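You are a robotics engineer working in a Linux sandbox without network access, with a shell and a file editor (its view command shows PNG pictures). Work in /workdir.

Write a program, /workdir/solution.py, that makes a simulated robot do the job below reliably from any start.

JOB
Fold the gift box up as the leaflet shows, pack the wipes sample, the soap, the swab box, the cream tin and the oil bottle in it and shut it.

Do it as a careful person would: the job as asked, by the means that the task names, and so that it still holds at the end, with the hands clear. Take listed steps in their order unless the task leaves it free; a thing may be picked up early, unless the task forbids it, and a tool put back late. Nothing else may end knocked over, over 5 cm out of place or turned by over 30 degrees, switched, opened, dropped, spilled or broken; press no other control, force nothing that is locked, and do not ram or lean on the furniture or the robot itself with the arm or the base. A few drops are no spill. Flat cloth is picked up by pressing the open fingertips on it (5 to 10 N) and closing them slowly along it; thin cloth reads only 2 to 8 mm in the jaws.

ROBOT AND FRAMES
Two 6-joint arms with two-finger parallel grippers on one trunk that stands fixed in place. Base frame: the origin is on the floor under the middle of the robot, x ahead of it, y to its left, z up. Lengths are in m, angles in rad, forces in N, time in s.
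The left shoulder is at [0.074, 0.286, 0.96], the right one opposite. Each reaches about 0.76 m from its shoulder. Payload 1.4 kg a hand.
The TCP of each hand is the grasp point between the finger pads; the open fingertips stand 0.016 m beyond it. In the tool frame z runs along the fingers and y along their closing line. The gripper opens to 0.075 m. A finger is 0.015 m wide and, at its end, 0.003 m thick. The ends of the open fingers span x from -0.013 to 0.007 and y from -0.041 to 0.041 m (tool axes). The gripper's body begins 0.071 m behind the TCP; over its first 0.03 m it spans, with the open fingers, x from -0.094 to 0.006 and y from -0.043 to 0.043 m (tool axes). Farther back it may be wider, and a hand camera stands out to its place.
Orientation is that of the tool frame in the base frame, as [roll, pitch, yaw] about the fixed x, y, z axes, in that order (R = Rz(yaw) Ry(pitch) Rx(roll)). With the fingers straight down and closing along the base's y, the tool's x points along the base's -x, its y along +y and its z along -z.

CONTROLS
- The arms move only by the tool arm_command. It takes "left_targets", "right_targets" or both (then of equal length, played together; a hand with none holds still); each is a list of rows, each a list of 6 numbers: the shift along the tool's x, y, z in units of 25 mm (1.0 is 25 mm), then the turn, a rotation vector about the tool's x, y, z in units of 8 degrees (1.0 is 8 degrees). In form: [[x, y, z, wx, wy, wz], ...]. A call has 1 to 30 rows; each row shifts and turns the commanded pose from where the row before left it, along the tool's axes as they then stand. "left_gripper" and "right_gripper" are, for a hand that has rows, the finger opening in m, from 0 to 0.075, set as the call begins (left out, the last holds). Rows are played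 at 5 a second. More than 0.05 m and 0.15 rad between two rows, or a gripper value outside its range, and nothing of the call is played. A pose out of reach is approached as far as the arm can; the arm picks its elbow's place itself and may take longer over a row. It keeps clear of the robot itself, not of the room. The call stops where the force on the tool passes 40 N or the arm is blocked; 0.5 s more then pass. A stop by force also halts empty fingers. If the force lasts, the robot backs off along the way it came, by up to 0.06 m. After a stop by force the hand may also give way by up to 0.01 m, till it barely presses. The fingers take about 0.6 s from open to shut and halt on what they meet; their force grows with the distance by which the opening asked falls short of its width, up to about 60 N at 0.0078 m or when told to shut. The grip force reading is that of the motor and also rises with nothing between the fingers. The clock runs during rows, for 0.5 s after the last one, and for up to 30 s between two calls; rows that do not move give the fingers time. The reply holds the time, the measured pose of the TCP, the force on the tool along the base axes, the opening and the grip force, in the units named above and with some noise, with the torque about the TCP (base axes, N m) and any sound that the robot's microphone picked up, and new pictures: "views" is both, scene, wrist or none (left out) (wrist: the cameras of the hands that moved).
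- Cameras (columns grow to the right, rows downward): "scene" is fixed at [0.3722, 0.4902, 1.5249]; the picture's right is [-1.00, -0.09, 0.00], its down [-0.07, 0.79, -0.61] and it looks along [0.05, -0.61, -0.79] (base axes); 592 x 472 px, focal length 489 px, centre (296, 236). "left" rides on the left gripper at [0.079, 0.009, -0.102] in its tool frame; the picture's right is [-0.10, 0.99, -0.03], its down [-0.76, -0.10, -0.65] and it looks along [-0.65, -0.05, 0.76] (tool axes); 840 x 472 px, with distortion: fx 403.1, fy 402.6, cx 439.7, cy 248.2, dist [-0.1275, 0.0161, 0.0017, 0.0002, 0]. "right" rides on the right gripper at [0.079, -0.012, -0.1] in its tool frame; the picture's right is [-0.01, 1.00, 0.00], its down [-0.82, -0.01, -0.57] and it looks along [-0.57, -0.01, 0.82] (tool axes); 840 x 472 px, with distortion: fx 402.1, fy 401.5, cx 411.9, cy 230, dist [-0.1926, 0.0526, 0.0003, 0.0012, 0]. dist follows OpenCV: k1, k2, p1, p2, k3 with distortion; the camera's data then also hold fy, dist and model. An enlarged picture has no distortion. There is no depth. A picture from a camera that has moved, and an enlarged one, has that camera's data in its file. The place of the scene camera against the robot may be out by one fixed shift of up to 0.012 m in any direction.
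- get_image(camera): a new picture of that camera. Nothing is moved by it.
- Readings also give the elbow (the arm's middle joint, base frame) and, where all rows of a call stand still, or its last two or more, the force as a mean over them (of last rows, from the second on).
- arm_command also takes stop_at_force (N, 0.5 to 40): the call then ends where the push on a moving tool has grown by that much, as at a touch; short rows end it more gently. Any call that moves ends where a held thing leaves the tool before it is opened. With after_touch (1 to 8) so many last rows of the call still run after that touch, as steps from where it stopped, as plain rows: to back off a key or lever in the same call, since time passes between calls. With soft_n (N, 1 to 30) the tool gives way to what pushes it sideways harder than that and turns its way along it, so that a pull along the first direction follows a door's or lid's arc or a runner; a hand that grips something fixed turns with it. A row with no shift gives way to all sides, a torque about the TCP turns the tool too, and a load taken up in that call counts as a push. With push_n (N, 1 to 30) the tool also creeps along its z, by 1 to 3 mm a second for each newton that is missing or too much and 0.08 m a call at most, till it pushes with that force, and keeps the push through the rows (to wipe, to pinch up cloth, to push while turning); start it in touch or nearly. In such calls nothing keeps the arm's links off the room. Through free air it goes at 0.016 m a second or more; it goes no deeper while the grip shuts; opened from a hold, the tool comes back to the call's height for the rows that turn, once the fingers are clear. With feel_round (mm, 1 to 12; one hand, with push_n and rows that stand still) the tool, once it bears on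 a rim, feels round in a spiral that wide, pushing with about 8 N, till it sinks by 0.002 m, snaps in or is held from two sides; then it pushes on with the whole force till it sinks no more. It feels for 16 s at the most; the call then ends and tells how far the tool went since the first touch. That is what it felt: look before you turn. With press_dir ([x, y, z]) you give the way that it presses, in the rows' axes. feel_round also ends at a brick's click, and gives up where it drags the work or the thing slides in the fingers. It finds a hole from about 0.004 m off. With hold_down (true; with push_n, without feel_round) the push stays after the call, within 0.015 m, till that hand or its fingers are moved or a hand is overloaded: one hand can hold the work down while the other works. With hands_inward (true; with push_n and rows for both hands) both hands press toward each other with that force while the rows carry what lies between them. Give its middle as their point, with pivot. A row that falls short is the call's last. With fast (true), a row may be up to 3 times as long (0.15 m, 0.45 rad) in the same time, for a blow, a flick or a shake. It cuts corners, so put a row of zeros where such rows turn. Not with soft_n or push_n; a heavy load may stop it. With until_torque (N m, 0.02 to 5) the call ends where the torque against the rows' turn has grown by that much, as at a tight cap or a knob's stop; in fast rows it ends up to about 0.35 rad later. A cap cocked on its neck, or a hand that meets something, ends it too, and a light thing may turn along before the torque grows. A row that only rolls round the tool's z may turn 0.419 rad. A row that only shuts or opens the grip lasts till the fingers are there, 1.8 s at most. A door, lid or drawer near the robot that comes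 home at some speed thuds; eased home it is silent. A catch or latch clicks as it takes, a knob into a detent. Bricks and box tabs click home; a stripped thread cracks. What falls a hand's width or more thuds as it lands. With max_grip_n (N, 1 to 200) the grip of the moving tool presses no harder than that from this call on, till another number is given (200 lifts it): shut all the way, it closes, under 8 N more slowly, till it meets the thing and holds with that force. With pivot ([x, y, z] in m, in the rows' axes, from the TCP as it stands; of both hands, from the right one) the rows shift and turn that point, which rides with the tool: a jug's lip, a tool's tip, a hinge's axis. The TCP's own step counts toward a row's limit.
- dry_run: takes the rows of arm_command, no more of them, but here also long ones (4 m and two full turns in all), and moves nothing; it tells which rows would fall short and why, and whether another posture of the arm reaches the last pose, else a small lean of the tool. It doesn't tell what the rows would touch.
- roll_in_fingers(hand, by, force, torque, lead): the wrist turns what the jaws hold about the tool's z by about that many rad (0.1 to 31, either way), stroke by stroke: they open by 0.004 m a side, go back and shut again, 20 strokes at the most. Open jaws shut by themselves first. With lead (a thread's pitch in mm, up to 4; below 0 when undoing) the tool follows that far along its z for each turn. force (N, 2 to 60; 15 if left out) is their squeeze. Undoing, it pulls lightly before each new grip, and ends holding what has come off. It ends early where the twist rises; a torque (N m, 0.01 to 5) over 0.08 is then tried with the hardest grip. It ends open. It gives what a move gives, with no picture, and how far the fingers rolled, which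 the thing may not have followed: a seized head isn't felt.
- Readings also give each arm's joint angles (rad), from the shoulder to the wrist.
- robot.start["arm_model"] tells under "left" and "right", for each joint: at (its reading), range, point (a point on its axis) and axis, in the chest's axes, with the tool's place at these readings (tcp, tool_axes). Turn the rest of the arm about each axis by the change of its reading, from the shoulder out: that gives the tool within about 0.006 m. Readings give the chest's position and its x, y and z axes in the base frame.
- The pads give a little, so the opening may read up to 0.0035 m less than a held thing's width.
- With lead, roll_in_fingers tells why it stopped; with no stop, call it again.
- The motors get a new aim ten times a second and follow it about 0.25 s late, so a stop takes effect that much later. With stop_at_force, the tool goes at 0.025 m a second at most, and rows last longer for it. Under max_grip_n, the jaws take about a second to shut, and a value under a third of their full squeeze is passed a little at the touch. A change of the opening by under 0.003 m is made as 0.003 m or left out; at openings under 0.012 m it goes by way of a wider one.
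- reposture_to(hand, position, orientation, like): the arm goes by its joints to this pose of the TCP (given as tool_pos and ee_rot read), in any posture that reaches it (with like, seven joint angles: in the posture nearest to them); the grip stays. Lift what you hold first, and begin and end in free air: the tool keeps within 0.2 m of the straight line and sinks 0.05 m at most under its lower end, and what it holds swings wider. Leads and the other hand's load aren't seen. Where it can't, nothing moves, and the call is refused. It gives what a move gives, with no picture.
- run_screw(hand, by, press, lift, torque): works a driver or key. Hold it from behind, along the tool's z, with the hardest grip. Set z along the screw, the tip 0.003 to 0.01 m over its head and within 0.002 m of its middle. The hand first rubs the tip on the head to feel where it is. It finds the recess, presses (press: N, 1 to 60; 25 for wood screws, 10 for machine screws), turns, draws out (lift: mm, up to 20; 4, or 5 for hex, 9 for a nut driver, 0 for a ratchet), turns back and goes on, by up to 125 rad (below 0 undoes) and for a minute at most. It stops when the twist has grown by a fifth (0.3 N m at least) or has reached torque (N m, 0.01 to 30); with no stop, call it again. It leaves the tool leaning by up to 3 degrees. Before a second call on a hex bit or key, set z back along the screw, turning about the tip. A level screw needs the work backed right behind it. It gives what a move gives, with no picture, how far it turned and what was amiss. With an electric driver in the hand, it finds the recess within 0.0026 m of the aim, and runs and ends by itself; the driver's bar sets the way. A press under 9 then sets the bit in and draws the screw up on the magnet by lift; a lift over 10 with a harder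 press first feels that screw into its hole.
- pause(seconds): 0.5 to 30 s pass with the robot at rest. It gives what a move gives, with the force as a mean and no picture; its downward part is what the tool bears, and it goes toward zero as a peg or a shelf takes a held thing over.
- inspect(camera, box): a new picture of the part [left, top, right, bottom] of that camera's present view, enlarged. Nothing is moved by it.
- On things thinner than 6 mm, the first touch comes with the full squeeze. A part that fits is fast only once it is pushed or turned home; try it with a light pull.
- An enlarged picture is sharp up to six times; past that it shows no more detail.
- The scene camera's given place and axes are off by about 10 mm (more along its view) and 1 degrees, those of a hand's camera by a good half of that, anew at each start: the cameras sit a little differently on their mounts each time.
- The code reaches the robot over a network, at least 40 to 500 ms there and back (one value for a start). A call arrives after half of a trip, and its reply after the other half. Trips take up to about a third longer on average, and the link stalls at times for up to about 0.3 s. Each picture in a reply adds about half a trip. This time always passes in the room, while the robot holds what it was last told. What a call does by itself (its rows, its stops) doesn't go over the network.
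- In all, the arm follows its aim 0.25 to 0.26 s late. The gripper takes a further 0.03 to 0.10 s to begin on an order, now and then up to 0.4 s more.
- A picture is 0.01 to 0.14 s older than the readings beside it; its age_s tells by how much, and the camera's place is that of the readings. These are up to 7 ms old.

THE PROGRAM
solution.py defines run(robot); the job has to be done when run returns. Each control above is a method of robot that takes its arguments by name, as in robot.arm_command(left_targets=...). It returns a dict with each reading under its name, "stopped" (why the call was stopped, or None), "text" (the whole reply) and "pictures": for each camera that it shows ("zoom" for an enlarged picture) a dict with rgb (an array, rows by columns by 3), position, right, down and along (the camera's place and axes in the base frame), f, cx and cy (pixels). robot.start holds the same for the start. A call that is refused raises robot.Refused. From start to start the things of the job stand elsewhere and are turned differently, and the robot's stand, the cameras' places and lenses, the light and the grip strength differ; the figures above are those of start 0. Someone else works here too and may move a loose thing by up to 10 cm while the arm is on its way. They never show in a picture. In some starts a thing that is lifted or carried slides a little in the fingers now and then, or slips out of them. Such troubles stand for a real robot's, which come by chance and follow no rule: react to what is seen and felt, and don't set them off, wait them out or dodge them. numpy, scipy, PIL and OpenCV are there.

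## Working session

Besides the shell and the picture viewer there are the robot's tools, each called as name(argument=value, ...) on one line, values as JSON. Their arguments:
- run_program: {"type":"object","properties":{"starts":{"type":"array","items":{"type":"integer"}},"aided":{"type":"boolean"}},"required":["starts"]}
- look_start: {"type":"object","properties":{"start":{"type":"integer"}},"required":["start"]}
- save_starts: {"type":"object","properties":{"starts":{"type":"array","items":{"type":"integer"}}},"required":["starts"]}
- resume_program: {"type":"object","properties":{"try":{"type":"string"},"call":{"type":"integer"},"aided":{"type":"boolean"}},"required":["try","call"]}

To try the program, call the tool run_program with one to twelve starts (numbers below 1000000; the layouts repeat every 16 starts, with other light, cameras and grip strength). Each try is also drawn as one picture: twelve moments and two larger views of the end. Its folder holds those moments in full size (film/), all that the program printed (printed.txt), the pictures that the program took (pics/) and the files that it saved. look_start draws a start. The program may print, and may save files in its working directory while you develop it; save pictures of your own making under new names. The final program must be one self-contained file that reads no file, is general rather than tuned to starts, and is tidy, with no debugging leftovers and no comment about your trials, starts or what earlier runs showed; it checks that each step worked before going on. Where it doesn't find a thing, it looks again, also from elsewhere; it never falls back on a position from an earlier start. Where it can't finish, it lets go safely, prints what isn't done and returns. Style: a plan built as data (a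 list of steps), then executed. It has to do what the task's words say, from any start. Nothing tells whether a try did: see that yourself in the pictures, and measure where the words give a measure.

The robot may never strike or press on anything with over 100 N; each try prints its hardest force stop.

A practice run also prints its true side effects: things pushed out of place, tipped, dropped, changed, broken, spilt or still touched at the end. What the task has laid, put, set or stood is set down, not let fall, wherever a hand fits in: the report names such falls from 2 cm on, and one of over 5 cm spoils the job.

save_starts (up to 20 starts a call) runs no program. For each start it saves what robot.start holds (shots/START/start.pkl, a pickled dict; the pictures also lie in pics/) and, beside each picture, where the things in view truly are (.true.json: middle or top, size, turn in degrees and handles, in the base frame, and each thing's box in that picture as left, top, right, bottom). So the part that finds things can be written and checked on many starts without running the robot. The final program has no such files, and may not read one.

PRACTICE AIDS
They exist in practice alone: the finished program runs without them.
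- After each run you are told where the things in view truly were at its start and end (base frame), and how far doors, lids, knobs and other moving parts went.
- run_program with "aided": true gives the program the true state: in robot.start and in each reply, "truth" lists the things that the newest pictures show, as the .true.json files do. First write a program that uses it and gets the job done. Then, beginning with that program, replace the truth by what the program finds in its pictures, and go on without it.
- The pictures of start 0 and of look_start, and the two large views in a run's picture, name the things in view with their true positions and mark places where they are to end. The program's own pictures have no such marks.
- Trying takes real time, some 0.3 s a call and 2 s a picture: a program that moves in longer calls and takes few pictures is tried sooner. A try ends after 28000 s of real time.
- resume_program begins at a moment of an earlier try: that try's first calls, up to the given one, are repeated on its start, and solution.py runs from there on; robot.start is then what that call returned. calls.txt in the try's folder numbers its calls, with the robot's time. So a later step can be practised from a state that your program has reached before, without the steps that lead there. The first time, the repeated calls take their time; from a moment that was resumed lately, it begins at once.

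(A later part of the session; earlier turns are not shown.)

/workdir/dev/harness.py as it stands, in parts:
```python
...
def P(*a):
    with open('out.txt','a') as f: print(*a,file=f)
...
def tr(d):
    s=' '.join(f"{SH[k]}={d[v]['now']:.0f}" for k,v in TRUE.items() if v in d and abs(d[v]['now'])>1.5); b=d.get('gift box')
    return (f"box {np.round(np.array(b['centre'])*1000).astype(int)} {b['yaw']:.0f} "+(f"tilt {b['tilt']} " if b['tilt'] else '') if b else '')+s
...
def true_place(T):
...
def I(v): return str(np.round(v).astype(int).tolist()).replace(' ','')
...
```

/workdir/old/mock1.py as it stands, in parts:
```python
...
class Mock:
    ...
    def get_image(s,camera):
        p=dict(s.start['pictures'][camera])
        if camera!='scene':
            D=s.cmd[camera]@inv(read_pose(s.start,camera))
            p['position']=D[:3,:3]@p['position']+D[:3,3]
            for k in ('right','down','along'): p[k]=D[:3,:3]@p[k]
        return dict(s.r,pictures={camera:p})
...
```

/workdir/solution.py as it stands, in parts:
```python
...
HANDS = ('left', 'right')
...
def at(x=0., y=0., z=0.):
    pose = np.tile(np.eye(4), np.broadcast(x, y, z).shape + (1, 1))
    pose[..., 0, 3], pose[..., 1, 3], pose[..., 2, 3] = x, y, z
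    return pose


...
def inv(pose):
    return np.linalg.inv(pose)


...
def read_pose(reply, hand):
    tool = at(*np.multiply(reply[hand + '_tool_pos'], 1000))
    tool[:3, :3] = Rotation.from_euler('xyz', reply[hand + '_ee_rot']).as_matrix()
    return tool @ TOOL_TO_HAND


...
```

```bash
cd /workdir && cat dev/harness.py dev/full.py dev/build dev/step; cat dev/lever.py
```

```text
import sys,pickle,glob,time,os
sys.path.insert(0,'/workdir/dev')
import sol
from sol import *
np.set_printoptions(precision=1,suppress=True,linewidth=170)
TRUE={n:'gift box '+{'flap':'lid flap','left wing':'left lid wing','right wing':'right lid wing'}.get(n,n) for n in FLAT}
SH={n:''.join(w[0] for w in n.split()) if ' ' in n else n for n in FLAT}
def P(*a):
    with open('out.txt','a') as f: print(*a,file=f)
def load(run):
    out=[]
    with open(glob.glob(f"/workdir/runs/{run if '_' in run else run+'*'}/log.pkl")[0],'rb') as f:
        while True:
            try: out.append(pickle.load(f))
            except EOFError: return out
def tr(d):
    s=' '.join(f"{SH[k]}={d[v]['now']:.0f}" for k,v in TRUE.items() if v in d and abs(d[v]['now'])>1.5); b=d.get('gift box')
    return (f"box {np.round(np.array(b['centre'])*1000).astype(int)} {b['yaw']:.0f} "+(f"tilt {b['tilt']} " if b['tilt'] else '') if b else '')+s
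class Tap:
    def __init__(s,robot,n=0):
        s.r=robot; s.start=robot.start; s.Refused=robot.Refused; s.n=n; s.truth={}; s.note('start',{},robot.start)
    def note(s,name,kw,r):
        if 'heard' in r: P('  heard',r['heard'])
        for t in r.get('truth') or []: s.truth[t['name']]=dict(t,_n=s.n)
        with open('log.pkl','ab') as f: pickle.dump(dict(n=s.n,name=name,kw=kw,r=dict(r,pictures={k:dict(p,rgb=cv2.imencode('.jpg',np.uint8(p['rgb']))[1]) for k,p in (r.get('pictures') or {}).items()})),f)
    def __getattr__(s,name):
        if name.startswith('__'): raise AttributeError(name)
        def f(**kw):
            r=getattr(s.r,name)(**kw); s.n+=1; s.note(name,kw,r); return r
        return f
def save(w,tag='',quiet=False):
    t=w.driver.robot; w.driver.robot=None; w.driver.reply=dict(w.driver.reply)
    pickle.dump((w.__dict__,t.truth),open(f'ck{t.n}.pkl','wb')); w.driver.robot=t
    if not quiet: P('ck',t.n,tag,'t',w.driver.reply['clock'])
def ck(run,n=None,cls=None):
    f=sorted(glob.glob(f"/workdir/runs/{run if '_' in run else run+'*'}/ck{n or '*'}.pkl"),key=os.path.getmtime)[0]
    w=object.__new__(cls or Worker); w.__dict__,w.truth0=pickle.load(open(f,'rb')); return w
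def restore(robot,run,n,cls=None):
    w=ck(run,n,cls); w.driver.robot=Tap(robot,n); w.driver.robot.truth={**w.truth0,**({} if hasattr(type(robot),'mock') else w.driver.robot.truth)}; return w

def true_place(T):
    b=T['gift box']; c=np.array(b['centre'])*1000; yaw=b['yaw']
    v=[]
    for k in ('front wall','back wall','left side','right side'):
        t=T.get(TRUE[k])
        if t and t.get('_n')==b.get('_n'):
            d=np.array(t['pivot'])*1000-c; h=PANELS[k].hinge; v.append((wrap(atan2(d[1],d[0])-atan2(h[1],h[0])-yaw),norm(np.array(h))**2))
    if v: yaw+=np.clip(sum(a*b for a,b in v)/(sum(b for a,b in v)+80**2),-.5,.5)
    return at(c[0],c[1],0)@rz(yaw)

def _get(v): return dict(v.__dict__,rgb=cv2.imencode('.png',v.rgb,[cv2.IMWRITE_PNG_COMPRESSION,1])[1])
def _set(v,d): v.__dict__.update(d); v.other_arm=np.r_[[v.other_arm[2]]*6,v.other_arm] if d.get('other_arm') is not None and len(v.other_arm)==19 else d.get('other_arm'); v.rgb=v.rgb if v.rgb.ndim==3 else cv2.imdecode(v.rgb,1)
View.__getstate__,View.__setstate__=_get,_set
def short(A,B={}): return ' '.join(f'{SH[k]}={v:.0f}' for k,v in A.items() if abs(v-B.get(k,0))>2.5)
def I(v): return str(np.round(v).astype(int).tolist()).replace(' ','')
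class Dev(Planner):
    """aided: the box comes from the truth. lines: S step, T trouble, rest indented"""
    aided=True; shots=(); i=0
    def true_state(s):
        T=s.driver.robot.truth
        if not hasattr(s,'fix'): s.fix=at(*s.place[:2])@rz(s.place[2])@inv(true_place(T))
        return place_of(s.fix@true_place(T)),{k:T[v]['now'] if v in T else 0 for k,v in TRUE.items()}
    def zoom(s,pts=None):
        v=s.scene0; u=v.project(carry(s.box,box_points(s.angles) if pts is None else pts)); lo,hi=u.min(0)-14,u.max(0)+14
        with suppress(s.driver.robot.Refused): s.driver.robot.inspect(camera='scene',box=[int(max(0,lo[0])),int(max(0,lo[1])),int(min(v.rgb.shape[1],hi[0])),int(min(v.rgb.shape[0],hi[1]))])
    def survey(s):
        s.scene0=View(s.driver.robot.start['pictures']['scene']); super().survey()
        P('S survey',I(s.place),round(s.table,1),len(s.sightings),len(s.gifts))
        if s.driver.robot.truth: s.true_state()
        save(s); s.views=s.sightings=[]
    def track(s,views):
        T=s.driver.robot.truth; rec=dict(n=s.driver.robot.n,views=views,table=s.table,place=s.place,angles=dict(s.angles),expected=dict(s.expected),gifts=dict(s.gifts))
        out=A,ag,sure=super().track(views); rec['found']=s.place,A; e=''
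        if T:
            p,B=rec['true']=s.true_state(); rec['stale']=[n for n in FLAT if T.get(TRUE[n],{}).get('_n',-1)<rec['n']-2]; rec['tilt']=T['gift box']['tilt']
            e=f"err {I(wrap(s.place-p))} {short({k:A[k]-B[k] for k in A if abs(A[k]-B[k])>4})}"
        P('  look',rec['n'],len(views),f'{ag:.2f}','' if sure else 'UNSURE',e)
        with open('looks.pkl','ab') as f: pickle.dump(rec,f)
        return out
    def confirm_box(s,hand):
        p=s.place; super().confirm_box(hand); P('  hover',np.round(s.place-p,1))
    def confirm(s,name,hand):
        try: super().confirm(name,hand)
        finally:
            t=s.driver.robot.truth.get(name)
            if t: P('  gift',name,I(s.gifts.get(name,[0])),'true',I(place_of(s.fix@at(*np.array(t['centre'][:2])*1000)@rz(t['yaw']))),t['tilt'],t['foot_top_z'])
    def say(s,hand,tag='',key=None):
        d=s.driver; r=d.reply; H=inv(s.box)@s.arms[hand].true_pose(d.read(hand)); F=-s.box[:3,:3].T@r.get(hand+'_mean force',r[hand+'_ft_force'])
        e=f"d{I(H[:3,3]-key.pose[:3,3])} {norm(to_vector(inv(H)@key.pose)[3:]):.0f}deg"; T=d.robot.truth; ch=[]
        if T:
            now={k:T[v]['now'] for k,v in TRUE.items() if v in T}; last=getattr(s,'_last',{}); b=T['gift box']; now['box']=(*np.round(np.array(b['centre'])*1000).astype(int).tolist(),int(b['yaw']),b['tilt'])
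            ch=[k for k in now if k not in last or np.abs(np.subtract(now[k],last[k])).max()>1.1]; s._last={**last,**{k:now[k] for k in ch}}
        P(' ',d.robot.n,tag,hand[0],e,'F'+I(F),f"o{d.opening(hand):.1f} g{r[hand+'_grip_force']:.0f}",*[f"{SH[k]}={now[k]:.0f}" if k!='box' else I(now[k]) for k in ch if last])
    def do(s,m,frame):
        s.i+=1
        if m.unless and m.unless(s): return
        try: super().do(m,frame)
        finally:
            for p in (m,m.together):
                if p and not m.arrive: s.say(p.hand,s.i,p.keys[-1].placed(inv(s.box)@frame))
        if s.i in s.shots: s.zoom()
    def make_way(s,moves,frame):
        s.i=-1; k=moves[1 if len(moves)>1 and moves[1].hand==moves[0].hand else 0].keys[-1]
        P('  way',moves[0].hand,I(k.pose[:3,3]),'z',I(k.pose[:3,2]*10),'y',I(k.pose[:3,1]*10),'q',I(s.arms[moves[0].hand].joints(frame@k.pose))); super().make_way(moves,frame)
    def slide_for(s,*a):
        t=time.time(); m,way=super().slide_for(*a); P('M slide',m[0].hand,I(s.place),'->',I(place_of(way[-1])),f'{time.time()-t:.0f}s'); return m,way
    def put_aside(s,name,k,**kw):
        a=s.gifts[name]; super().put_aside(name,k,**kw); P('M aside',name,I(a),I(s.gifts[name]))
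    def attempt(s,step):
        A=dict(s.angles); n=s.driver.robot.n; super().attempt(step); save(s,quiet=True)
        P(f"S {n}-{s.driver.robot.n} {SH.get(step.part,step.part)} {step.what.split()[0]} {I(s.place)} {short(s.angles,A)}{'' if step.done(s) else ' FAILED'}")
def _print(*a):
    if a[0].startswith('  '): P('T',*a)
sol.print=_print
def resume(robot,run,n,cls=Dev):
    w=restore(robot,run,n,cls); w._last={}; w.missed={}; w.views=w.sightings=[]; return w
def plan_of(w):
    if not hasattr(w,'sides'): w.sides=order_of_sides(w)
    return make_plan(*w.sides)
def go(w,first=0,last=None):
    t=time.time(); plan=plan_of(w)[first:last]
    try: execute(w,plan)
    except Lost as e: P('T lost',e)
    w.park(); P('S end',[p.part for p in plan[:1]],'clock',w.driver.reply['clock'],'real',round(time.time()-t),'cpu',round(time.process_time()),'MB',__import__('resource').getrusage(0).ru_maxrss//1000)
SP=(0,180)
def resume_any(robot,cks):
    """cks: {run: n}; picks the one whose box is where robot.start shows it"""
    r=robot.start; T={t['name']:t for t in r['truth']}
    def off(run):
        U=ck(run,cks[run],Dev).truth0
        return norm(np.subtract(U['gift box']['centre'],T['gift box']['centre']))
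    run=min(cks,key=off); w=resume(robot,run,cks[run]); w.cramped=False; w.__dict__.setdefault('trims',{h:np.zeros(3) for h in HANDS}); return w
import sys; sys.path.insert(0,'/workdir/dev')
from harness import *
def run(robot):
    w=Dev(Tap(robot)); w.persist(w.survey); go(w)
#!/bin/bash
cd /workdir; python - <<'P'
import glob
open('dev/sol.py','w').write('\n\n'.join(open(f).read() for f in sorted(glob.glob('src/*.py'))))
P
#!/usr/bin/env python
"""step RUNGLOB REGEX [nlines] [max per run] [line regex]: the log before each matching S line"""
import sys,glob,re
n=int(sys.argv[3]) if len(sys.argv)>3 else 99; mx=int(sys.argv[4]) if len(sys.argv)>4 else 99
for f in sorted(glob.glob(f'/workdir/runs/{sys.argv[1]}/out.txt')):
    buf=[]; k=0
    for l in open(f):
        buf.append(re.sub(' +',' ',l.rstrip()))
        if l[0]=='S':
            if re.search(sys.argv[2],l) and k<mx: print(f.split('/')[3],*[b for b in buf[-n:] if len(sys.argv)<6 or re.search(sys.argv[5],b)],sep='\n'); k+=1
            buf=[]
import sys; sys.path.insert(0,'/workdir/dev')
from harness import *
old=sol.lever_side
def lever(*a,**k):
    m=old(*a,**k); l=m[-1]
    return m[:-1]+[replace(l,keys=l.keys[:3]),replace(l,keys=l.keys[3:4]),replace(l,keys=l.keys[4:])]
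class D(Dev):
    def do(s,m,frame):
        super().do(m,frame)
        if not m.arrive and (m.opening in (48,None)) and 33<s.driver.opening(m.hand)<50: s.driver.robot.get_image(camera=m.hand)
def run(robot):
    sol.lever_side=lever
    w=resume(robot,'087_start65',261,D)
    p=plan_of(w)
    w.attempt(p[4]); w.attempt(p[5])
```

View /workdir/runs/098_start141/film.png

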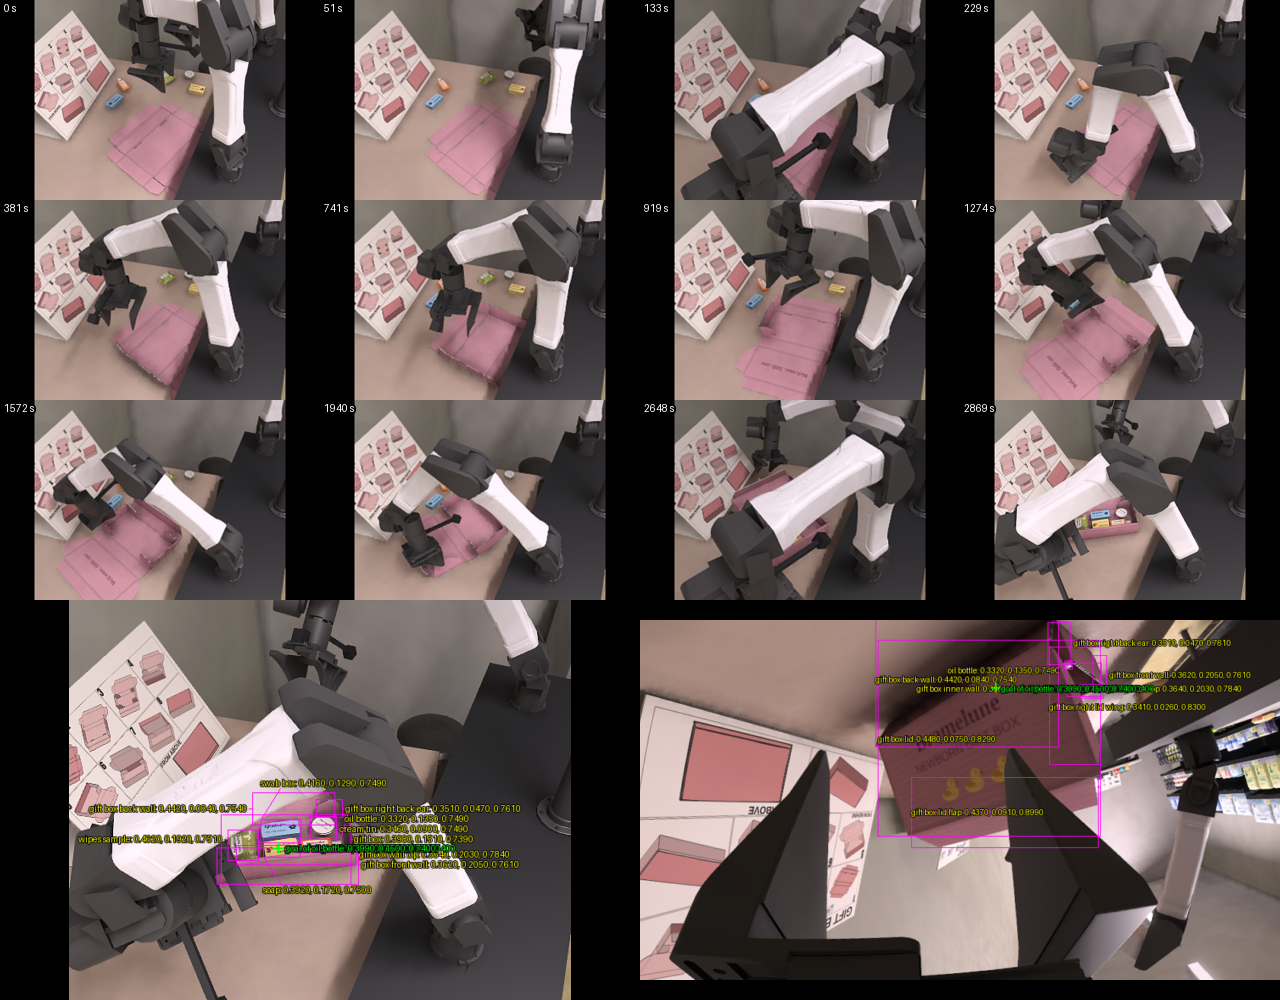

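```bash
cd /workdir && ls runs/094_start120 | head -20 | tr '\n' ' '; echo; grep -h "^S.* lid shut" runs/0[789]*/out.txt | awk '{print $NF}' | sort | uniq -c | sort -rn | head -3; grep "^S.* lid shut.*FAILED" runs/0[789]*/out.txt; grep -c "^S.* lid shut" runs/0[89]*/out.txt | awk -F: '{s+=$2} END{print s}'
```

```text
calls.txt ck1014.pkl ck103.pkl ck132.pkl ck149.pkl ck179.pkl ck196.pkl ck213.pkl ck231.pkl ck251.pkl ck283.pkl ck333.pkl ck365.pkl ck397.pkl ck427.pkl ck481.pkl ck516.pkl ck575.pkl ck603.pkl ck618.pkl 
     14 FAILED
      9 flap=86
      5 lid=96
runs/071_start1/out.txt:S 822-858 lid shut [333,35,-13] bw=47 rbe=89 FAILED
runs/071_start1/out.txt:S 858-881 lid shut [329,27,-13] bw=86 lid=84 flap=92 lbe=89 rw=109 FAILED
runs/071_start2/out.txt:S 783-821 lid shut [307,9,-14] flap=50 FAILED
runs/078_start16/out.txt:S 809-841 lid shut [437,-80,29] bw=52 lid=41 flap=76 FAILED
runs/082_start36/out.txt:S 936-962 lid shut [337,154,177]  FAILED
runs/082_start36/out.txt:S 962-973 lid shut [339,153,177]  FAILED
runs/082_start36/out.txt:S 973-984 lid shut [338,152,176]  FAILED
runs/082_start36/out.txt:S 984-997 lid shut [339,154,177]  FAILED
runs/082_start36/out.txt:S 997-1008 lid shut [339,153,177]  FAILED
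runs/082_start36/out.txt:S 1008-1027 lid shut [338,155,177]  FAILED
runs/082_start45/out.txt:S 915-949 lid shut [408,180,162]  FAILED
runs/083_start37/out.txt:S 899-925 lid shut [339,118,-169]  FAILED
runs/084_start49/out.txt:S 933-944 lid shut [411,125,-172]  FAILED
runs/094_start123/out.txt:S 874-900 lid shut [350,71,-10]  FAILED
52
```

```bash
cd /workdir; cat > dev/peek.py <<'EOF'
import sys; sys.path.insert(0,'/workdir/dev')
from harness import *
def run(robot):
    r=robot.start; T={t['name']:dict(t,_n=0) for t in r.get('truth') or []}
    for h in (*HANDS,'scene'): T.update({t['name']:dict(t,_n=0) for t in robot.get_image(camera=h).get('truth') or []})
    pickle.dump((dict(r),T),open('s.pkl','wb')); B=at(z=T['gift box']['centre'][2]*1000-1.5)@true_place(T)
    P(r.get('clock'),r.get('stopped'),tr(T))
    for h in HANDS:
        if h+'_tool_pos' in r:
            H=inv(B)@read_pose(r,h); P('  ',h,I(H[:3,3]),'z',I(H[:3,2]*100),'x',I(H[:3,0]*100),'F',I(-B[:3,:3].T@r[h+'_ft_force']),r[h+'_opening'])
EOF
cp dev/peek.py solution.py
```

```text
(no output)
```

resume_program(try="098_start141", call=988, aided=true)

```text
start 141: the program ran to its end; ended at 2749 s after 3 calls; force stops 0; side effects: gift roll is still touched; picture: runs/099_start141/film.png
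truly, at the start (base frame, m): gift box middle [0.291, 0.201, 0.739], turned 73.0 degrees; wipes sample middle [0.411, -0.113, 0.748], turned -112.0 degrees; gift box inside top [0.289, 0.201, 0.74], turned 73.0 degrees; soap middle [0.268, -0.093, 0.747], turned -177.0 degrees; swab box middle [0.544, 0.1, 0.746], turned 82.0 degrees; cream tin middle [0.328, -0.17, 0.746], turned 130.0 degrees; oil bottle middle [0.565, -0.001, 0.746], turned -36.0 degrees; gift box front wall middle [0.373, 0.175, 0.739], turned to -0.1 degrees (shut 90.0, open 0.0); gift box wall top middle [0.398, 0.167, 0.739], turned to 0.0 degrees (shut 90.0, open 0.0); gift box left side middle [0.248, 0.063, 0.739], turned to -0.0 degrees (shut 90.0, open 0.0); gift box left front ear middle [0.333, 0.037, 0.739], turned to -0.0 degrees (shut 90.0, open 0.0); gift box back wall middle [0.208, 0.227, 0.739], turned to -0.0 degrees (shut 90.0, open 0.0); gift box inner wall middle [0.422, 0.16, 0.739], turned to 0.0 degrees (shut 90.0, open 0.0); gift box left back ear middle [0.166, 0.089, 0.739], turned to 0.0 degrees (shut 90.0, open 0.0); gift box right side middle [0.333, 0.339, 0.739], turned to -0.0 degrees (shut 90.0, open 0.0); gift box lid middle [0.13, 0.251, 0.739], turned to 0.1 degrees (shut 90.0, open 0.0)
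truly, at the end (base frame, m): gift box middle [0.363, 0.146, 0.739], turned -148.0 degrees; wipes sample middle [0.428, 0.186, 0.751], turned -57.0 degrees; gift box inside top [0.364, 0.145, 0.74], turned -148.0 degrees; soap middle [0.358, 0.168, 0.75], turned 34.0 degrees; swab box middle [0.381, 0.124, 0.749], turned -147.0 degrees; cream tin middle [0.311, 0.086, 0.749], turned 163.0 degrees; oil bottle middle [0.297, 0.131, 0.749], turned -149.0 degrees; gift box wall top middle [0.33, 0.197, 0.784], turned to 88.5 degrees (shut 90.0, open 0.0); gift box front wall middle [0.328, 0.2, 0.761], turned to 89.5 degrees (shut 90.0, open 0.0); gift box lid flap middle [0.454, 0.002, 0.875], turned to 60.6 degrees (shut 90.0, open 0.0); gift box lid middle [0.436, 0.031, 0.814], turned to 0.5 degrees (shut 90.0, open 0.0); gift box left side middle [0.466, 0.211, 0.761], turned to 89.9 degrees (shut 90.0, open 0.0); gift box back wall middle [0.406, 0.079, 0.755], turned to 46.2 degrees (shut 90.0, open 0.0); gift box right side middle [0.26, 0.081, 0.761], turned to 89.4 degrees (shut 90.0, open 0.0); gift box left back ear middle [0.476, 0.147, 0.761], turned to 91.9 degrees (shut 90.0, open 0.0); gift box right back ear middle [0.313, 0.044, 0.761], turned to 93.6 degrees (shut 90.0, open 0.0)
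truly, parts that move: gift box front wall turns from 90 (shut) to 0 (open) degrees: -0.1 at the start, -6.5 to 89.9 on the way, 89.5 at the end; gift box wall top turns from 90 (shut) to 0 (open) degrees: 0 at the start, 0 to 97.9 on the way, 88.5 at the end; gift box left side turns from 90 (shut) to 0 (open) degrees: -0 at the start, -0.1 to 132.2 on the way, 89.9 at the end; gift box left front ear turns from 90 (shut) to 0 (open) degrees: -0 at the start, -0 to 154.5 on the way, 89.6 at the end; gift box back wall turns from 90 (shut) to 0 (open) degrees: -0 at the start, -0.3 to 90.6 on the way, 46.2 at the end; gift box inner wall turns from 90 (shut) to 0 (open) degrees: 0 at the start, 0 to 108.3 on the way, 90.6 at the end; gift box left back ear turns from 90 (shut) to 0 (open) degrees: 0 at the start, -0.8 to 155.2 on the way, 91.9 at the end; gift box right side turns from 90 (shut) to 0 (open) degrees: -0 at the start, -0.1 to 132.3 on the way, 89.4 at the end
```

resume_program(try="098_start141", call=992, aided=true)

```text
start 141: the program ran to its end; ended at 2768 s after 3 calls; force stops 0; side effects: gift lid is still touched; picture: runs/100_start141/film.png
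truly, at the start (base frame, m): gift box middle [0.291, 0.201, 0.739], turned 73.0 degrees; wipes sample middle [0.411, -0.113, 0.748], turned -112.0 degrees; gift box inside top [0.289, 0.201, 0.74], turned 73.0 degrees; soap middle [0.268, -0.093, 0.747], turned -177.0 degrees; swab box middle [0.544, 0.1, 0.746], turned 82.0 degrees; cream tin middle [0.328, -0.17, 0.746], turned 130.0 degrees; oil bottle middle [0.565, -0.001, 0.746], turned -36.0 degrees; gift box front wall middle [0.373, 0.175, 0.739], turned to -0.1 degrees (shut 90.0, open 0.0); gift box wall top middle [0.398, 0.167, 0.739], turned to 0.0 degrees (shut 90.0, open 0.0); gift box left side middle [0.248, 0.063, 0.739], turned to -0.0 degrees (shut 90.0, open 0.0); gift box left front ear middle [0.333, 0.037, 0.739], turned to -0.0 degrees (shut 90.0, open 0.0); gift box back wall middle [0.208, 0.227, 0.739], turned to -0.0 degrees (shut 90.0, open 0.0); gift box inner wall middle [0.422, 0.16, 0.739], turned to 0.0 degrees (shut 90.0, open 0.0); gift box left back ear middle [0.166, 0.089, 0.739], turned to 0.0 degrees (shut 90.0, open 0.0); gift box right side middle [0.333, 0.339, 0.739], turned to -0.0 degrees (shut 90.0, open 0.0); gift box lid middle [0.13, 0.251, 0.739], turned to 0.1 degrees (shut 90.0, open 0.0)
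truly, at the end (base frame, m): gift box middle [0.362, 0.147, 0.739], turned -148.0 degrees; wipes sample middle [0.427, 0.187, 0.751], turned -57.0 degrees; oil bottle middle [0.296, 0.132, 0.749], turned -149.0 degrees; gift box lid flap middle [0.332, 0.195, 0.829], turned to 58.6 degrees (shut 90.0, open 0.0); gift box lid middle [0.368, 0.138, 0.811], turned to 61.5 degrees (shut 90.0, open 0.0); gift box back wall middle [0.396, 0.093, 0.761], turned to 90.7 degrees (shut 90.0, open 0.0); gift box wall top middle [0.329, 0.199, 0.784], turned to 88.5 degrees (shut 90.0, open 0.0); gift box front wall middle [0.328, 0.201, 0.761], turned to 89.3 degrees (shut 90.0, open 0.0); gift box right lid wing middle [0.265, 0.084, 0.798], turned to 95.2 degrees (shut 90.0, open 0.0); gift box left lid wing middle [0.46, 0.208, 0.798], turned to 96.0 degrees (shut 90.0, open 0.0); gift box right side middle [0.259, 0.082, 0.761], turned to 89.4 degrees (shut 90.0, open 0.0); gift box left side middle [0.465, 0.212, 0.761], turned to 89.8 degrees (shut 90.0, open 0.0); gift box leaflet middle [0.721, 0.134, 0.87], turned -83.0 degrees
truly, parts that move: gift box front wall turns from 90 (shut) to 0 (open) degrees: -0.1 at the start, -0.1 to 89.5 on the way, 89.3 at the end; gift box wall top turns from 90 (shut) to 0 (open) degrees: 0 at the start, 0 to 88.5 on the way, 88.5 at the end; gift box left side turns from 90 (shut) to 0 (open) degrees: -0 at the start, -0 to 89.9 on the way, 89.8 at the end; gift box left front ear turns from 90 (shut) to 0 (open) degrees: -0 at the start, -0 to -0 on the way, -0 at the end; gift box back wall turns from 90 (shut) to 0 (open) degrees: -0 at the start, -0 to 90.7 on the way, 90.7 at the end; gift box inner wall turns from 90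 (shut) to 0 (open) degrees: 0 at the start, 0 to 0 on the way, 0 at the end; gift box left back ear turns from 90 (shut) to 0 (open) degrees: 0 at the start, 0 to 94.5 on the way, 94.5 at the end; gift box right side turns from 90 (shut) to 0 (open) degrees: -0 at the start, -0 to 89.4 on the way, 89.4 at the end
```

resume_program(try="098_start141", call=993, aided=true)

```text
start 141: the program ran to its end; ended at 2770 s after 3 calls; force stops 0; side effects: gift back is still touched; gift lid is still touched; gift flap is still touched; picture: runs/101_start141/film.png
truly, at the start (base frame, m): gift box middle [0.291, 0.201, 0.739], turned 73.0 degrees; wipes sample middle [0.411, -0.113, 0.748], turned -112.0 degrees; gift box inside top [0.289, 0.201, 0.74], turned 73.0 degrees; soap middle [0.268, -0.093, 0.747], turned -177.0 degrees; swab box middle [0.544, 0.1, 0.746], turned 82.0 degrees; cream tin middle [0.328, -0.17, 0.746], turned 130.0 degrees; oil bottle middle [0.565, -0.001, 0.746], turned -36.0 degrees; gift box front wall middle [0.373, 0.175, 0.739], turned to -0.1 degrees (shut 90.0, open 0.0); gift box wall top middle [0.398, 0.167, 0.739], turned to 0.0 degrees (shut 90.0, open 0.0); gift box left side middle [0.248, 0.063, 0.739], turned to -0.0 degrees (shut 90.0, open 0.0); gift box left front ear middle [0.333, 0.037, 0.739], turned to -0.0 degrees (shut 90.0, open 0.0); gift box back wall middle [0.208, 0.227, 0.739], turned to -0.0 degrees (shut 90.0, open 0.0); gift box inner wall middle [0.422, 0.16, 0.739], turned to 0.0 degrees (shut 90.0, open 0.0); gift box left back ear middle [0.166, 0.089, 0.739], turned to 0.0 degrees (shut 90.0, open 0.0); gift box right side middle [0.333, 0.339, 0.739], turned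 to -0.0 degrees (shut 90.0, open 0.0); gift box lid middle [0.13, 0.251, 0.739], turned to 0.1 degrees (shut 90.0, open 0.0)
truly, at the end (base frame, m): gift box middle [0.361, 0.147, 0.739], turned -150.0 degrees; oil bottle middle [0.294, 0.135, 0.749], turned -151.0 degrees; gift box lid flap middle [0.333, 0.195, 0.815], turned to 59.6 degrees (shut 90.0, open 0.0); gift box lid middle [0.367, 0.135, 0.805], turned to 73.9 degrees (shut 90.0, open 0.0); gift box back wall middle [0.393, 0.089, 0.761], turned to 84.6 degrees (shut 90.0, open 0.0); gift box wall top middle [0.331, 0.2, 0.784], turned to 88.5 degrees (shut 90.0, open 0.0); gift box front wall middle [0.329, 0.203, 0.761], turned to 89.3 degrees (shut 90.0, open 0.0); gift box right lid wing middle [0.262, 0.085, 0.791], turned to 94.9 degrees (shut 90.0, open 0.0); gift box left lid wing middle [0.463, 0.199, 0.791], turned to 95.7 degrees (shut 90.0, open 0.0); gift box right side middle [0.255, 0.086, 0.761], turned to 89.4 degrees (shut 90.0, open 0.0); gift box left side middle [0.466, 0.207, 0.761], turned to 89.8 degrees (shut 90.0, open 0.0); gift box leaflet middle [0.721, 0.134, 0.87], turned -83.0 degrees; tub nozzle middle [0.322, 0.591, 0.75], turned -126.0 degrees; tub nozzle middle [0.246, 0.611, 0.75], turned -122.0 degrees
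truly, parts that move: gift box front wall turns from 90 (shut) to 0 (open) degrees: -0.1 at the start, -0.1 to 89.5 on the way, 89.3 at the end; gift box wall top turns from 90 (shut) to 0 (open) degrees: 0 at the start, 0 to 88.5 on the way, 88.5 at the end; gift box left side turns from 90 (shut) to 0 (open) degrees: -0 at the start, -0 to 89.9 on the way, 89.8 at the end; gift box left front ear turns from 90 (shut) to 0 (open) degrees: -0 at the start, -0 to -0 on the way, -0 at the end; gift box back wall turns from 90 (shut) to 0 (open) degrees: -0 at the start, -0 to 90.7 on the way, 84.6 at the end; gift box inner wall turns from 90 (shut) to 0 (open) degrees: 0 at the start, 0 to 0 on the way, 0 at the end; gift box left back ear turns from 90 (shut) to 0 (open) degrees: 0 at the start, 0 to 94.5 on the way, 89.2 at the end; gift box right side turns from 90 (shut) to 0 (open) degrees: -0 at the start, -0 to 89.4 on the way, 89.4 at the end
```

resume_program(try="098_start141", call=998, aided=true)

```text
start 141: the program ran to its end; ended at 2778 s after 3 calls; force stops 0; side effects: gift back is still touched; gift flap is still touched; picture: runs/102_start141/film.png
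truly, at the start (base frame, m): gift box middle [0.291, 0.201, 0.739], turned 73.0 degrees; wipes sample middle [0.411, -0.113, 0.748], turned -112.0 degrees; gift box inside top [0.289, 0.201, 0.74], turned 73.0 degrees; soap middle [0.268, -0.093, 0.747], turned -177.0 degrees; swab box middle [0.544, 0.1, 0.746], turned 82.0 degrees; cream tin middle [0.328, -0.17, 0.746], turned 130.0 degrees; oil bottle middle [0.565, -0.001, 0.746], turned -36.0 degrees; gift box front wall middle [0.373, 0.175, 0.739], turned to -0.1 degrees (shut 90.0, open 0.0); gift box wall top middle [0.398, 0.167, 0.739], turned to 0.0 degrees (shut 90.0, open 0.0); gift box left side middle [0.248, 0.063, 0.739], turned to -0.0 degrees (shut 90.0, open 0.0); gift box left front ear middle [0.333, 0.037, 0.739], turned to -0.0 degrees (shut 90.0, open 0.0); gift box back wall middle [0.208, 0.227, 0.739], turned to -0.0 degrees (shut 90.0, open 0.0); gift box inner wall middle [0.422, 0.16, 0.739], turned to 0.0 degrees (shut 90.0, open 0.0); gift box left back ear middle [0.166, 0.089, 0.739], turned to 0.0 degrees (shut 90.0, open 0.0); gift box right side middle [0.333, 0.339, 0.739], turned to -0.0 degrees (shut 90.0, open 0.0); gift box lid middle [0.13, 0.251, 0.739], turned to 0.1 degrees (shut 90.0, open 0.0)
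truly, at the end (base frame, m): gift box middle [0.362, 0.145, 0.744], turned -151.0 degrees; gift box lid flap middle [0.336, 0.193, 0.808], turned to 61.4 degrees (shut 90.0, open 0.0); gift box lid middle [0.37, 0.132, 0.802], turned to 80.5 degrees (shut 90.0, open 0.0); gift box wall top middle [0.335, 0.195, 0.794], turned to 88.5 degrees (shut 90.0, open 0.0); gift box back wall middle [0.395, 0.086, 0.761], turned to 85.7 degrees (shut 90.0, open 0.0); gift box front wall middle [0.332, 0.2, 0.772], turned to 89.3 degrees (shut 90.0, open 0.0); gift box right lid wing middle [0.264, 0.083, 0.787], turned to 93.7 degrees (shut 90.0, open 0.0); gift box left lid wing middle [0.467, 0.195, 0.787], turned to 94.6 degrees (shut 90.0, open 0.0); gift box right side middle [0.257, 0.084, 0.766], turned to 89.4 degrees (shut 90.0, open 0.0); gift box left side middle [0.47, 0.202, 0.766], turned to 89.8 degrees (shut 90.0, open 0.0); gift box leaflet middle [0.721, 0.134, 0.87], turned -83.0 degrees; tub nozzle middle [0.322, 0.591, 0.75], turned -126.0 degrees; tub nozzle middle [0.246, 0.611, 0.75], turned -122.0 degrees
truly, parts that move: gift box front wall turns from 90 (shut) to 0 (open) degrees: -0.1 at the start, -0.1 to 89.3 on the way, 89.3 at the end; gift box wall top turns from 90 (shut) to 0 (open) degrees: 0 at the start, 0 to 88.5 on the way, 88.5 at the end; gift box left side turns from 90 (shut) to 0 (open) degrees: -0 at the start, -0 to 89.8 on the way, 89.8 at the end; gift box left front ear turns from 90 (shut) to 0 (open) degrees: -0 at the start, -0 to -0 on the way, -0 at the end; gift box back wall turns from 90 (shut) to 0 (open) degrees: -0 at the start, -0 to 85.7 on the way, 85.7 at the end; gift box inner wall turns from 90 (shut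) to 0 (open) degrees: 0 at the start, 0 to 0 on the way, 0 at the end; gift box left back ear turns from 90 (shut) to 0 (open) degrees: 0 at the start, 0 to 0 on the way, 0 at the end; gift box right side turns from 90 (shut) to 0 (open) degrees: -0 at the start, -0 to 89.4 on the way, 89.4 at the end
```

resume_program(try="098_start141", call=999, aided=true)

```text
start 141: the program ran to its end; ended at 2781 s after 3 calls; force stops 0; side effects: gift back is still touched; gift lid is still touched; gift flap is still touched; picture: runs/103_start141/film.png
truly, at the start (base frame, m): gift box middle [0.291, 0.201, 0.739], turned 73.0 degrees; wipes sample middle [0.411, -0.113, 0.748], turned -112.0 degrees; gift box inside top [0.289, 0.201, 0.74], turned 73.0 degrees; soap middle [0.268, -0.093, 0.747], turned -177.0 degrees; swab box middle [0.544, 0.1, 0.746], turned 82.0 degrees; cream tin middle [0.328, -0.17, 0.746], turned 130.0 degrees; oil bottle middle [0.565, -0.001, 0.746], turned -36.0 degrees; gift box front wall middle [0.373, 0.175, 0.739], turned to -0.1 degrees (shut 90.0, open 0.0); gift box wall top middle [0.398, 0.167, 0.739], turned to 0.0 degrees (shut 90.0, open 0.0); gift box left side middle [0.248, 0.063, 0.739], turned to -0.0 degrees (shut 90.0, open 0.0); gift box left front ear middle [0.333, 0.037, 0.739], turned to -0.0 degrees (shut 90.0, open 0.0); gift box back wall middle [0.208, 0.227, 0.739], turned to -0.0 degrees (shut 90.0, open 0.0); gift box inner wall middle [0.422, 0.16, 0.739], turned to 0.0 degrees (shut 90.0, open 0.0); gift box left back ear middle [0.166, 0.089, 0.739], turned to 0.0 degrees (shut 90.0, open 0.0); gift box right side middle [0.333, 0.339, 0.739], turned to -0.0 degrees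 (shut 90.0, open 0.0); gift box lid middle [0.13, 0.251, 0.739], turned to 0.1 degrees (shut 90.0, open 0.0)
truly, at the end (base frame, m): gift box inside top [0.367, 0.135, 0.74], turned -153.0 degrees; gift box lid flap middle [0.336, 0.197, 0.785], turned to 32.0 degrees (shut 90.0, open 0.0); gift box wall top middle [0.339, 0.191, 0.784], turned to 88.5 degrees (shut 90.0, open 0.0); gift box lid middle [0.37, 0.13, 0.788], turned to 88.6 degrees (shut 90.0, open 0.0); gift box back wall middle [0.396, 0.079, 0.761], turned to 86.8 degrees (shut 90.0, open 0.0); gift box front wall middle [0.337, 0.194, 0.761], turned to 89.8 degrees (shut 90.0, open 0.0); gift box right lid wing middle [0.265, 0.081, 0.772], turned to 92.7 degrees (shut 90.0, open 0.0); gift box left lid wing middle [0.471, 0.187, 0.772], turned to 93.7 degrees (shut 90.0, open 0.0); gift box right side middle [0.258, 0.081, 0.761], turned to 89.4 degrees (shut 90.0, open 0.0); gift box left side middle [0.475, 0.192, 0.761], turned to 89.8 degrees (shut 90.0, open 0.0); gift box leaflet middle [0.721, 0.134, 0.87], turned -83.0 degrees; tub nozzle middle [0.246, 0.611, 0.75], turned -122.0 degrees
truly, parts that move: gift box front wall turns from 90 (shut) to 0 (open) degrees: -0.1 at the start, -0.1 to 89.8 on the way, 89.8 at the end; gift box wall top turns from 90 (shut) to 0 (open) degrees: 0 at the start, 0 to 88.5 on the way, 88.5 at the end; gift box left side turns from 90 (shut) to 0 (open) degrees: -0 at the start, -0 to 89.8 on the way, 89.8 at the end; gift box left front ear turns from 90 (shut) to 0 (open) degrees: -0 at the start, -0 to -0 on the way, -0 at the end; gift box back wall turns from 90 (shut) to 0 (open) degrees: -0 at the start, -0 to 86.8 on the way, 86.8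 at the end; gift box inner wall turns from 90 (shut) to 0 (open) degrees: 0 at the start, 0 to 0 on the way, 0 at the end; gift box left back ear turns from 90 (shut) to 0 (open) degrees: 0 at the start, 0 to 0 on the way, 0 at the end; gift box right side turns from 90 (shut) to 0 (open) degrees: -0 at the start, -0 to 89.4 on the way, 89.4 at the end
```

```bash
cd /workdir; cat runs/{099,100,101,102,103}_start141/out.txt; dev/step '094_start12[015]' 'lid shut' 14 2
```

```text
2747.0 None box [363 146 739] -148 fw=90 wt=88 iw=91 bw=46 flap=61 ls=90 lfe=90 lbe=92 rs=89 rfe=90 rbe=94
   left [7,-55,47] z [-14,-71,69] x [95,-29,-10] F [1,1,-14] 0.0
   right [-4,248,81] z [28,67,69] x [3,-73,69] F [-2,0,-1] 0.075
2765.4 None box [362 147 739] -148 fw=89 wt=88 bw=91 lid=62 flap=59 ls=90 lbe=94 lw=96 rs=89 rbe=95 rw=95
   left [2,-63,106] z [-3,-40,91] x [95,-30,-10] F [0,1,-2] 0.0
   right [-5,28,63] z [30,60,74] x [2,-78,62] F [-1,-2,-3] 0.075
2768.2 None box [361 147 739] -150 fw=89 wt=88 bw=85 lid=74 flap=60 ls=90 lbe=89 lw=96 rs=89 rbe=89 rw=95
   left [1,-47,88] z [-1,-42,91] x [96,-25,-10] F [0,11,-6] 0.0
   right [-3,20,61] z [26,61,75] x [6,-79,62] F [-3,-8,-6] 0.075
2775.6 None box [362 145 744] -151 tilt 5 fw=89 wt=88 bw=86 lid=80 flap=61 ls=90 lw=95 rs=89 rw=94
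   left [0,-46,78] z [3,-43,90] x [96,-23,-14] F [2,10,-5] 0.0
   right [-4,21,55] z [25,60,76] x [6,-80,60] F [-1,-7,-4] 0.075
2778.8 None box [366 137 739] -153 fw=90 wt=88 bw=87 lid=89 flap=32 ls=90 lw=94 rs=89 rw=93
   left [1,-55,56] z [3,-46,89] x [97,-20,-14] F [-1,13,-11] 0.0
   right [-3,13,48] z [25,46,86] x [8,-89,45] F [-1,-7,-8] 0.075
094_start120
 993 3 l d[-2,2,0] 0deg F[1,-4,-4] o75.0 g0 bw=91 lid=60 lbe=93
 994 4 r d[-3,0,-4] 1deg F[0,-1,1] o0.0 g44
 995 5 r d[0,1,4] 1deg F[-1,1,0] o0.0 g44
 996 6 l d[-5,-7,0] 1deg F[0,-7,-3] o75.0 g0 bw=84 lid=70 flap=97 lbe=89 rbe=89 [360,73,749,-9,0]
 996 6 r d[-1,-2,9] 1deg F[-1,9,-4] o0.0 g45
 1001 7 r d[1,0,3] 1deg F[-1,10,-5] o0.0 g44 lid=72 flap=107 [362,76,749,-8,0]
 1002 8 l d[-4,1,1] 1deg F[2,-9,-9] o74.7 g0 bw=86 lid=85 flap=104 [363,82,749,-7,0]
 1002 8 r d[2,3,11] 1deg F[-1,11,-8] o0.0 g45
 1003 9 l d[-5,2,-7] 1deg F[0,0,-3] o75.0 g0 lid=93 flap=86 lw=95
 1003 9 r d[-2,9,-13] 1deg F[0,-1,1] o0.0 g44
 1007 10 l d[-6,2,-5] 1deg F[0,-1,-15] o75.0 g0 bw=88 lid=95 flap=84
 1008 11 l d[-1,-2,-2] 1deg F[1,1,1] o75.0 g0
 look 1014 2 0.95 err [-1,1,0] lid=-5 flap=-11 rbe=4
S 970-1014 lid shut [370,82,-7] bw=91 lid=90 flap=73 rs=93
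094_start121
 1119 3 r d[0,1,1] 1deg F[0,-2,-2] o74.8 g0 bw=91 lid=59 lbe=92
 1120 4 l d[1,3,-1] 1deg F[1,1,2] o0.0 g46
 1121 5 l d[-2,-1,4] 1deg F[0,0,0] o0.0 g45
 1122 6 r d[-1,-1,1] 0deg F[-1,-4,-3] o74.8 g0 bw=88 lid=64 flap=112 lbe=90
 1122 6 l d[2,6,1] 2deg F[-1,6,-2] o0.0 g45
 1127 7 l d[2,3,0] 3deg F[-2,4,-1] o0.0 g45 flap=106
 1128 8 r d[-1,-2,5] 1deg F[0,-7,-7] o74.8 g0 bw=91 lid=75 flap=108
 1128 8 l d[-2,1,10] 3deg F[-2,3,-2] o0.0 g45
 1129 9 r d[-1,0,-7] 1deg F[-1,0,-4] o74.8 g2 bw=87 lid=91 flap=88 lbe=89 rbe=89 [428,122,735,153,0]
 1129 9 l d[-4,-14,-7] 0deg F[-2,-1,1] o0.0 g46
 1133 10 r d[0,4,-8] 1deg F[0,0,-14] o75.0 g2 lid=96 flap=84
 1134 11 r d[2,0,-4] 1deg F[-1,-3,1] o74.8 g0
 look 1140 2 0.95 err [3,2,1] rbe=4
S 1094-1140 lid shut [426,121,153] fw=92 bw=84 lid=99 flap=86
094_start125
 925 3 r d[5,-1,-1] 1deg F[-1,-1,-3] o74.6 g1 bw=91 lid=60
 926 4 l d[1,1,-1] 1deg F[0,0,0] o0.0 g45 flap=59
 927 5 l d[-1,1,3] 0deg F[0,1,-1] o0.0 g45
 928 6 r d[6,-3,-2] 1deg F[-1,-7,-4] o74.6 g0 bw=84 lid=71 flap=100 lbe=89 rbe=89
 928 6 l d[-1,1,4] 1deg F[1,9,-2] o0.0 g45
 930 7 l d[0,0,-1] 0deg F[0,8,-2] o0.0 g45 flap=105
 931 8 r d[7,-4,2] 1deg F[-1,-8,-7] o74.2 g0 bw=86 lid=83 flap=124
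 931 8 l d[0,4,8] 2deg F[-1,9,-6] o0.0 g44
 932 9 r d[9,-4,-12] 2deg F[1,2,-3] o74.9 g2 bw=87 lid=95 flap=84 rw=95 [354,180,738,-156,0]
 932 9 l d[3,1,-4] 1deg F[0,0,1] o0.0 g45
 936 10 r d[13,-4,-9] 3deg F[0,0,-14] o74.9 g2
 937 11 r d[0,-1,-6] 0deg F[-2,-1,1] o74.6 g0
 look 943 2 0.91 err [-2,-1,0] flap=-18
S 896-943 lid shut [337,176,-156] bw=88 lid=96 flap=66 rs=92
```

```bash
cd /workdir && python - <<'EOF'
import cv2,glob,numpy as np
rows=[]
for r in ('100','101','102'):
    l=cv2.imread(glob.glob(f'runs/{r}_start141/pics/*left.png')[0]); rr=cv2.imread(glob.glob(f'runs/{r}_start141/pics/*right.png')[0]); s=cv2.imread(glob.glob(f'runs/{r}_start141/pics/*scene.png')[0])
    rows.append(np.hstack([cv2.resize(l,(560,315),interpolation=cv2.INTER_AREA),cv2.resize(rr,(560,315),interpolation=cv2.INTER_AREA),cv2.resize(s,(395,315),interpolation=cv2.INTER_AREA)]))
cv2.imwrite('/tmp/m.png',np.vstack(rows))
EOF
```

```text
(no output)
```

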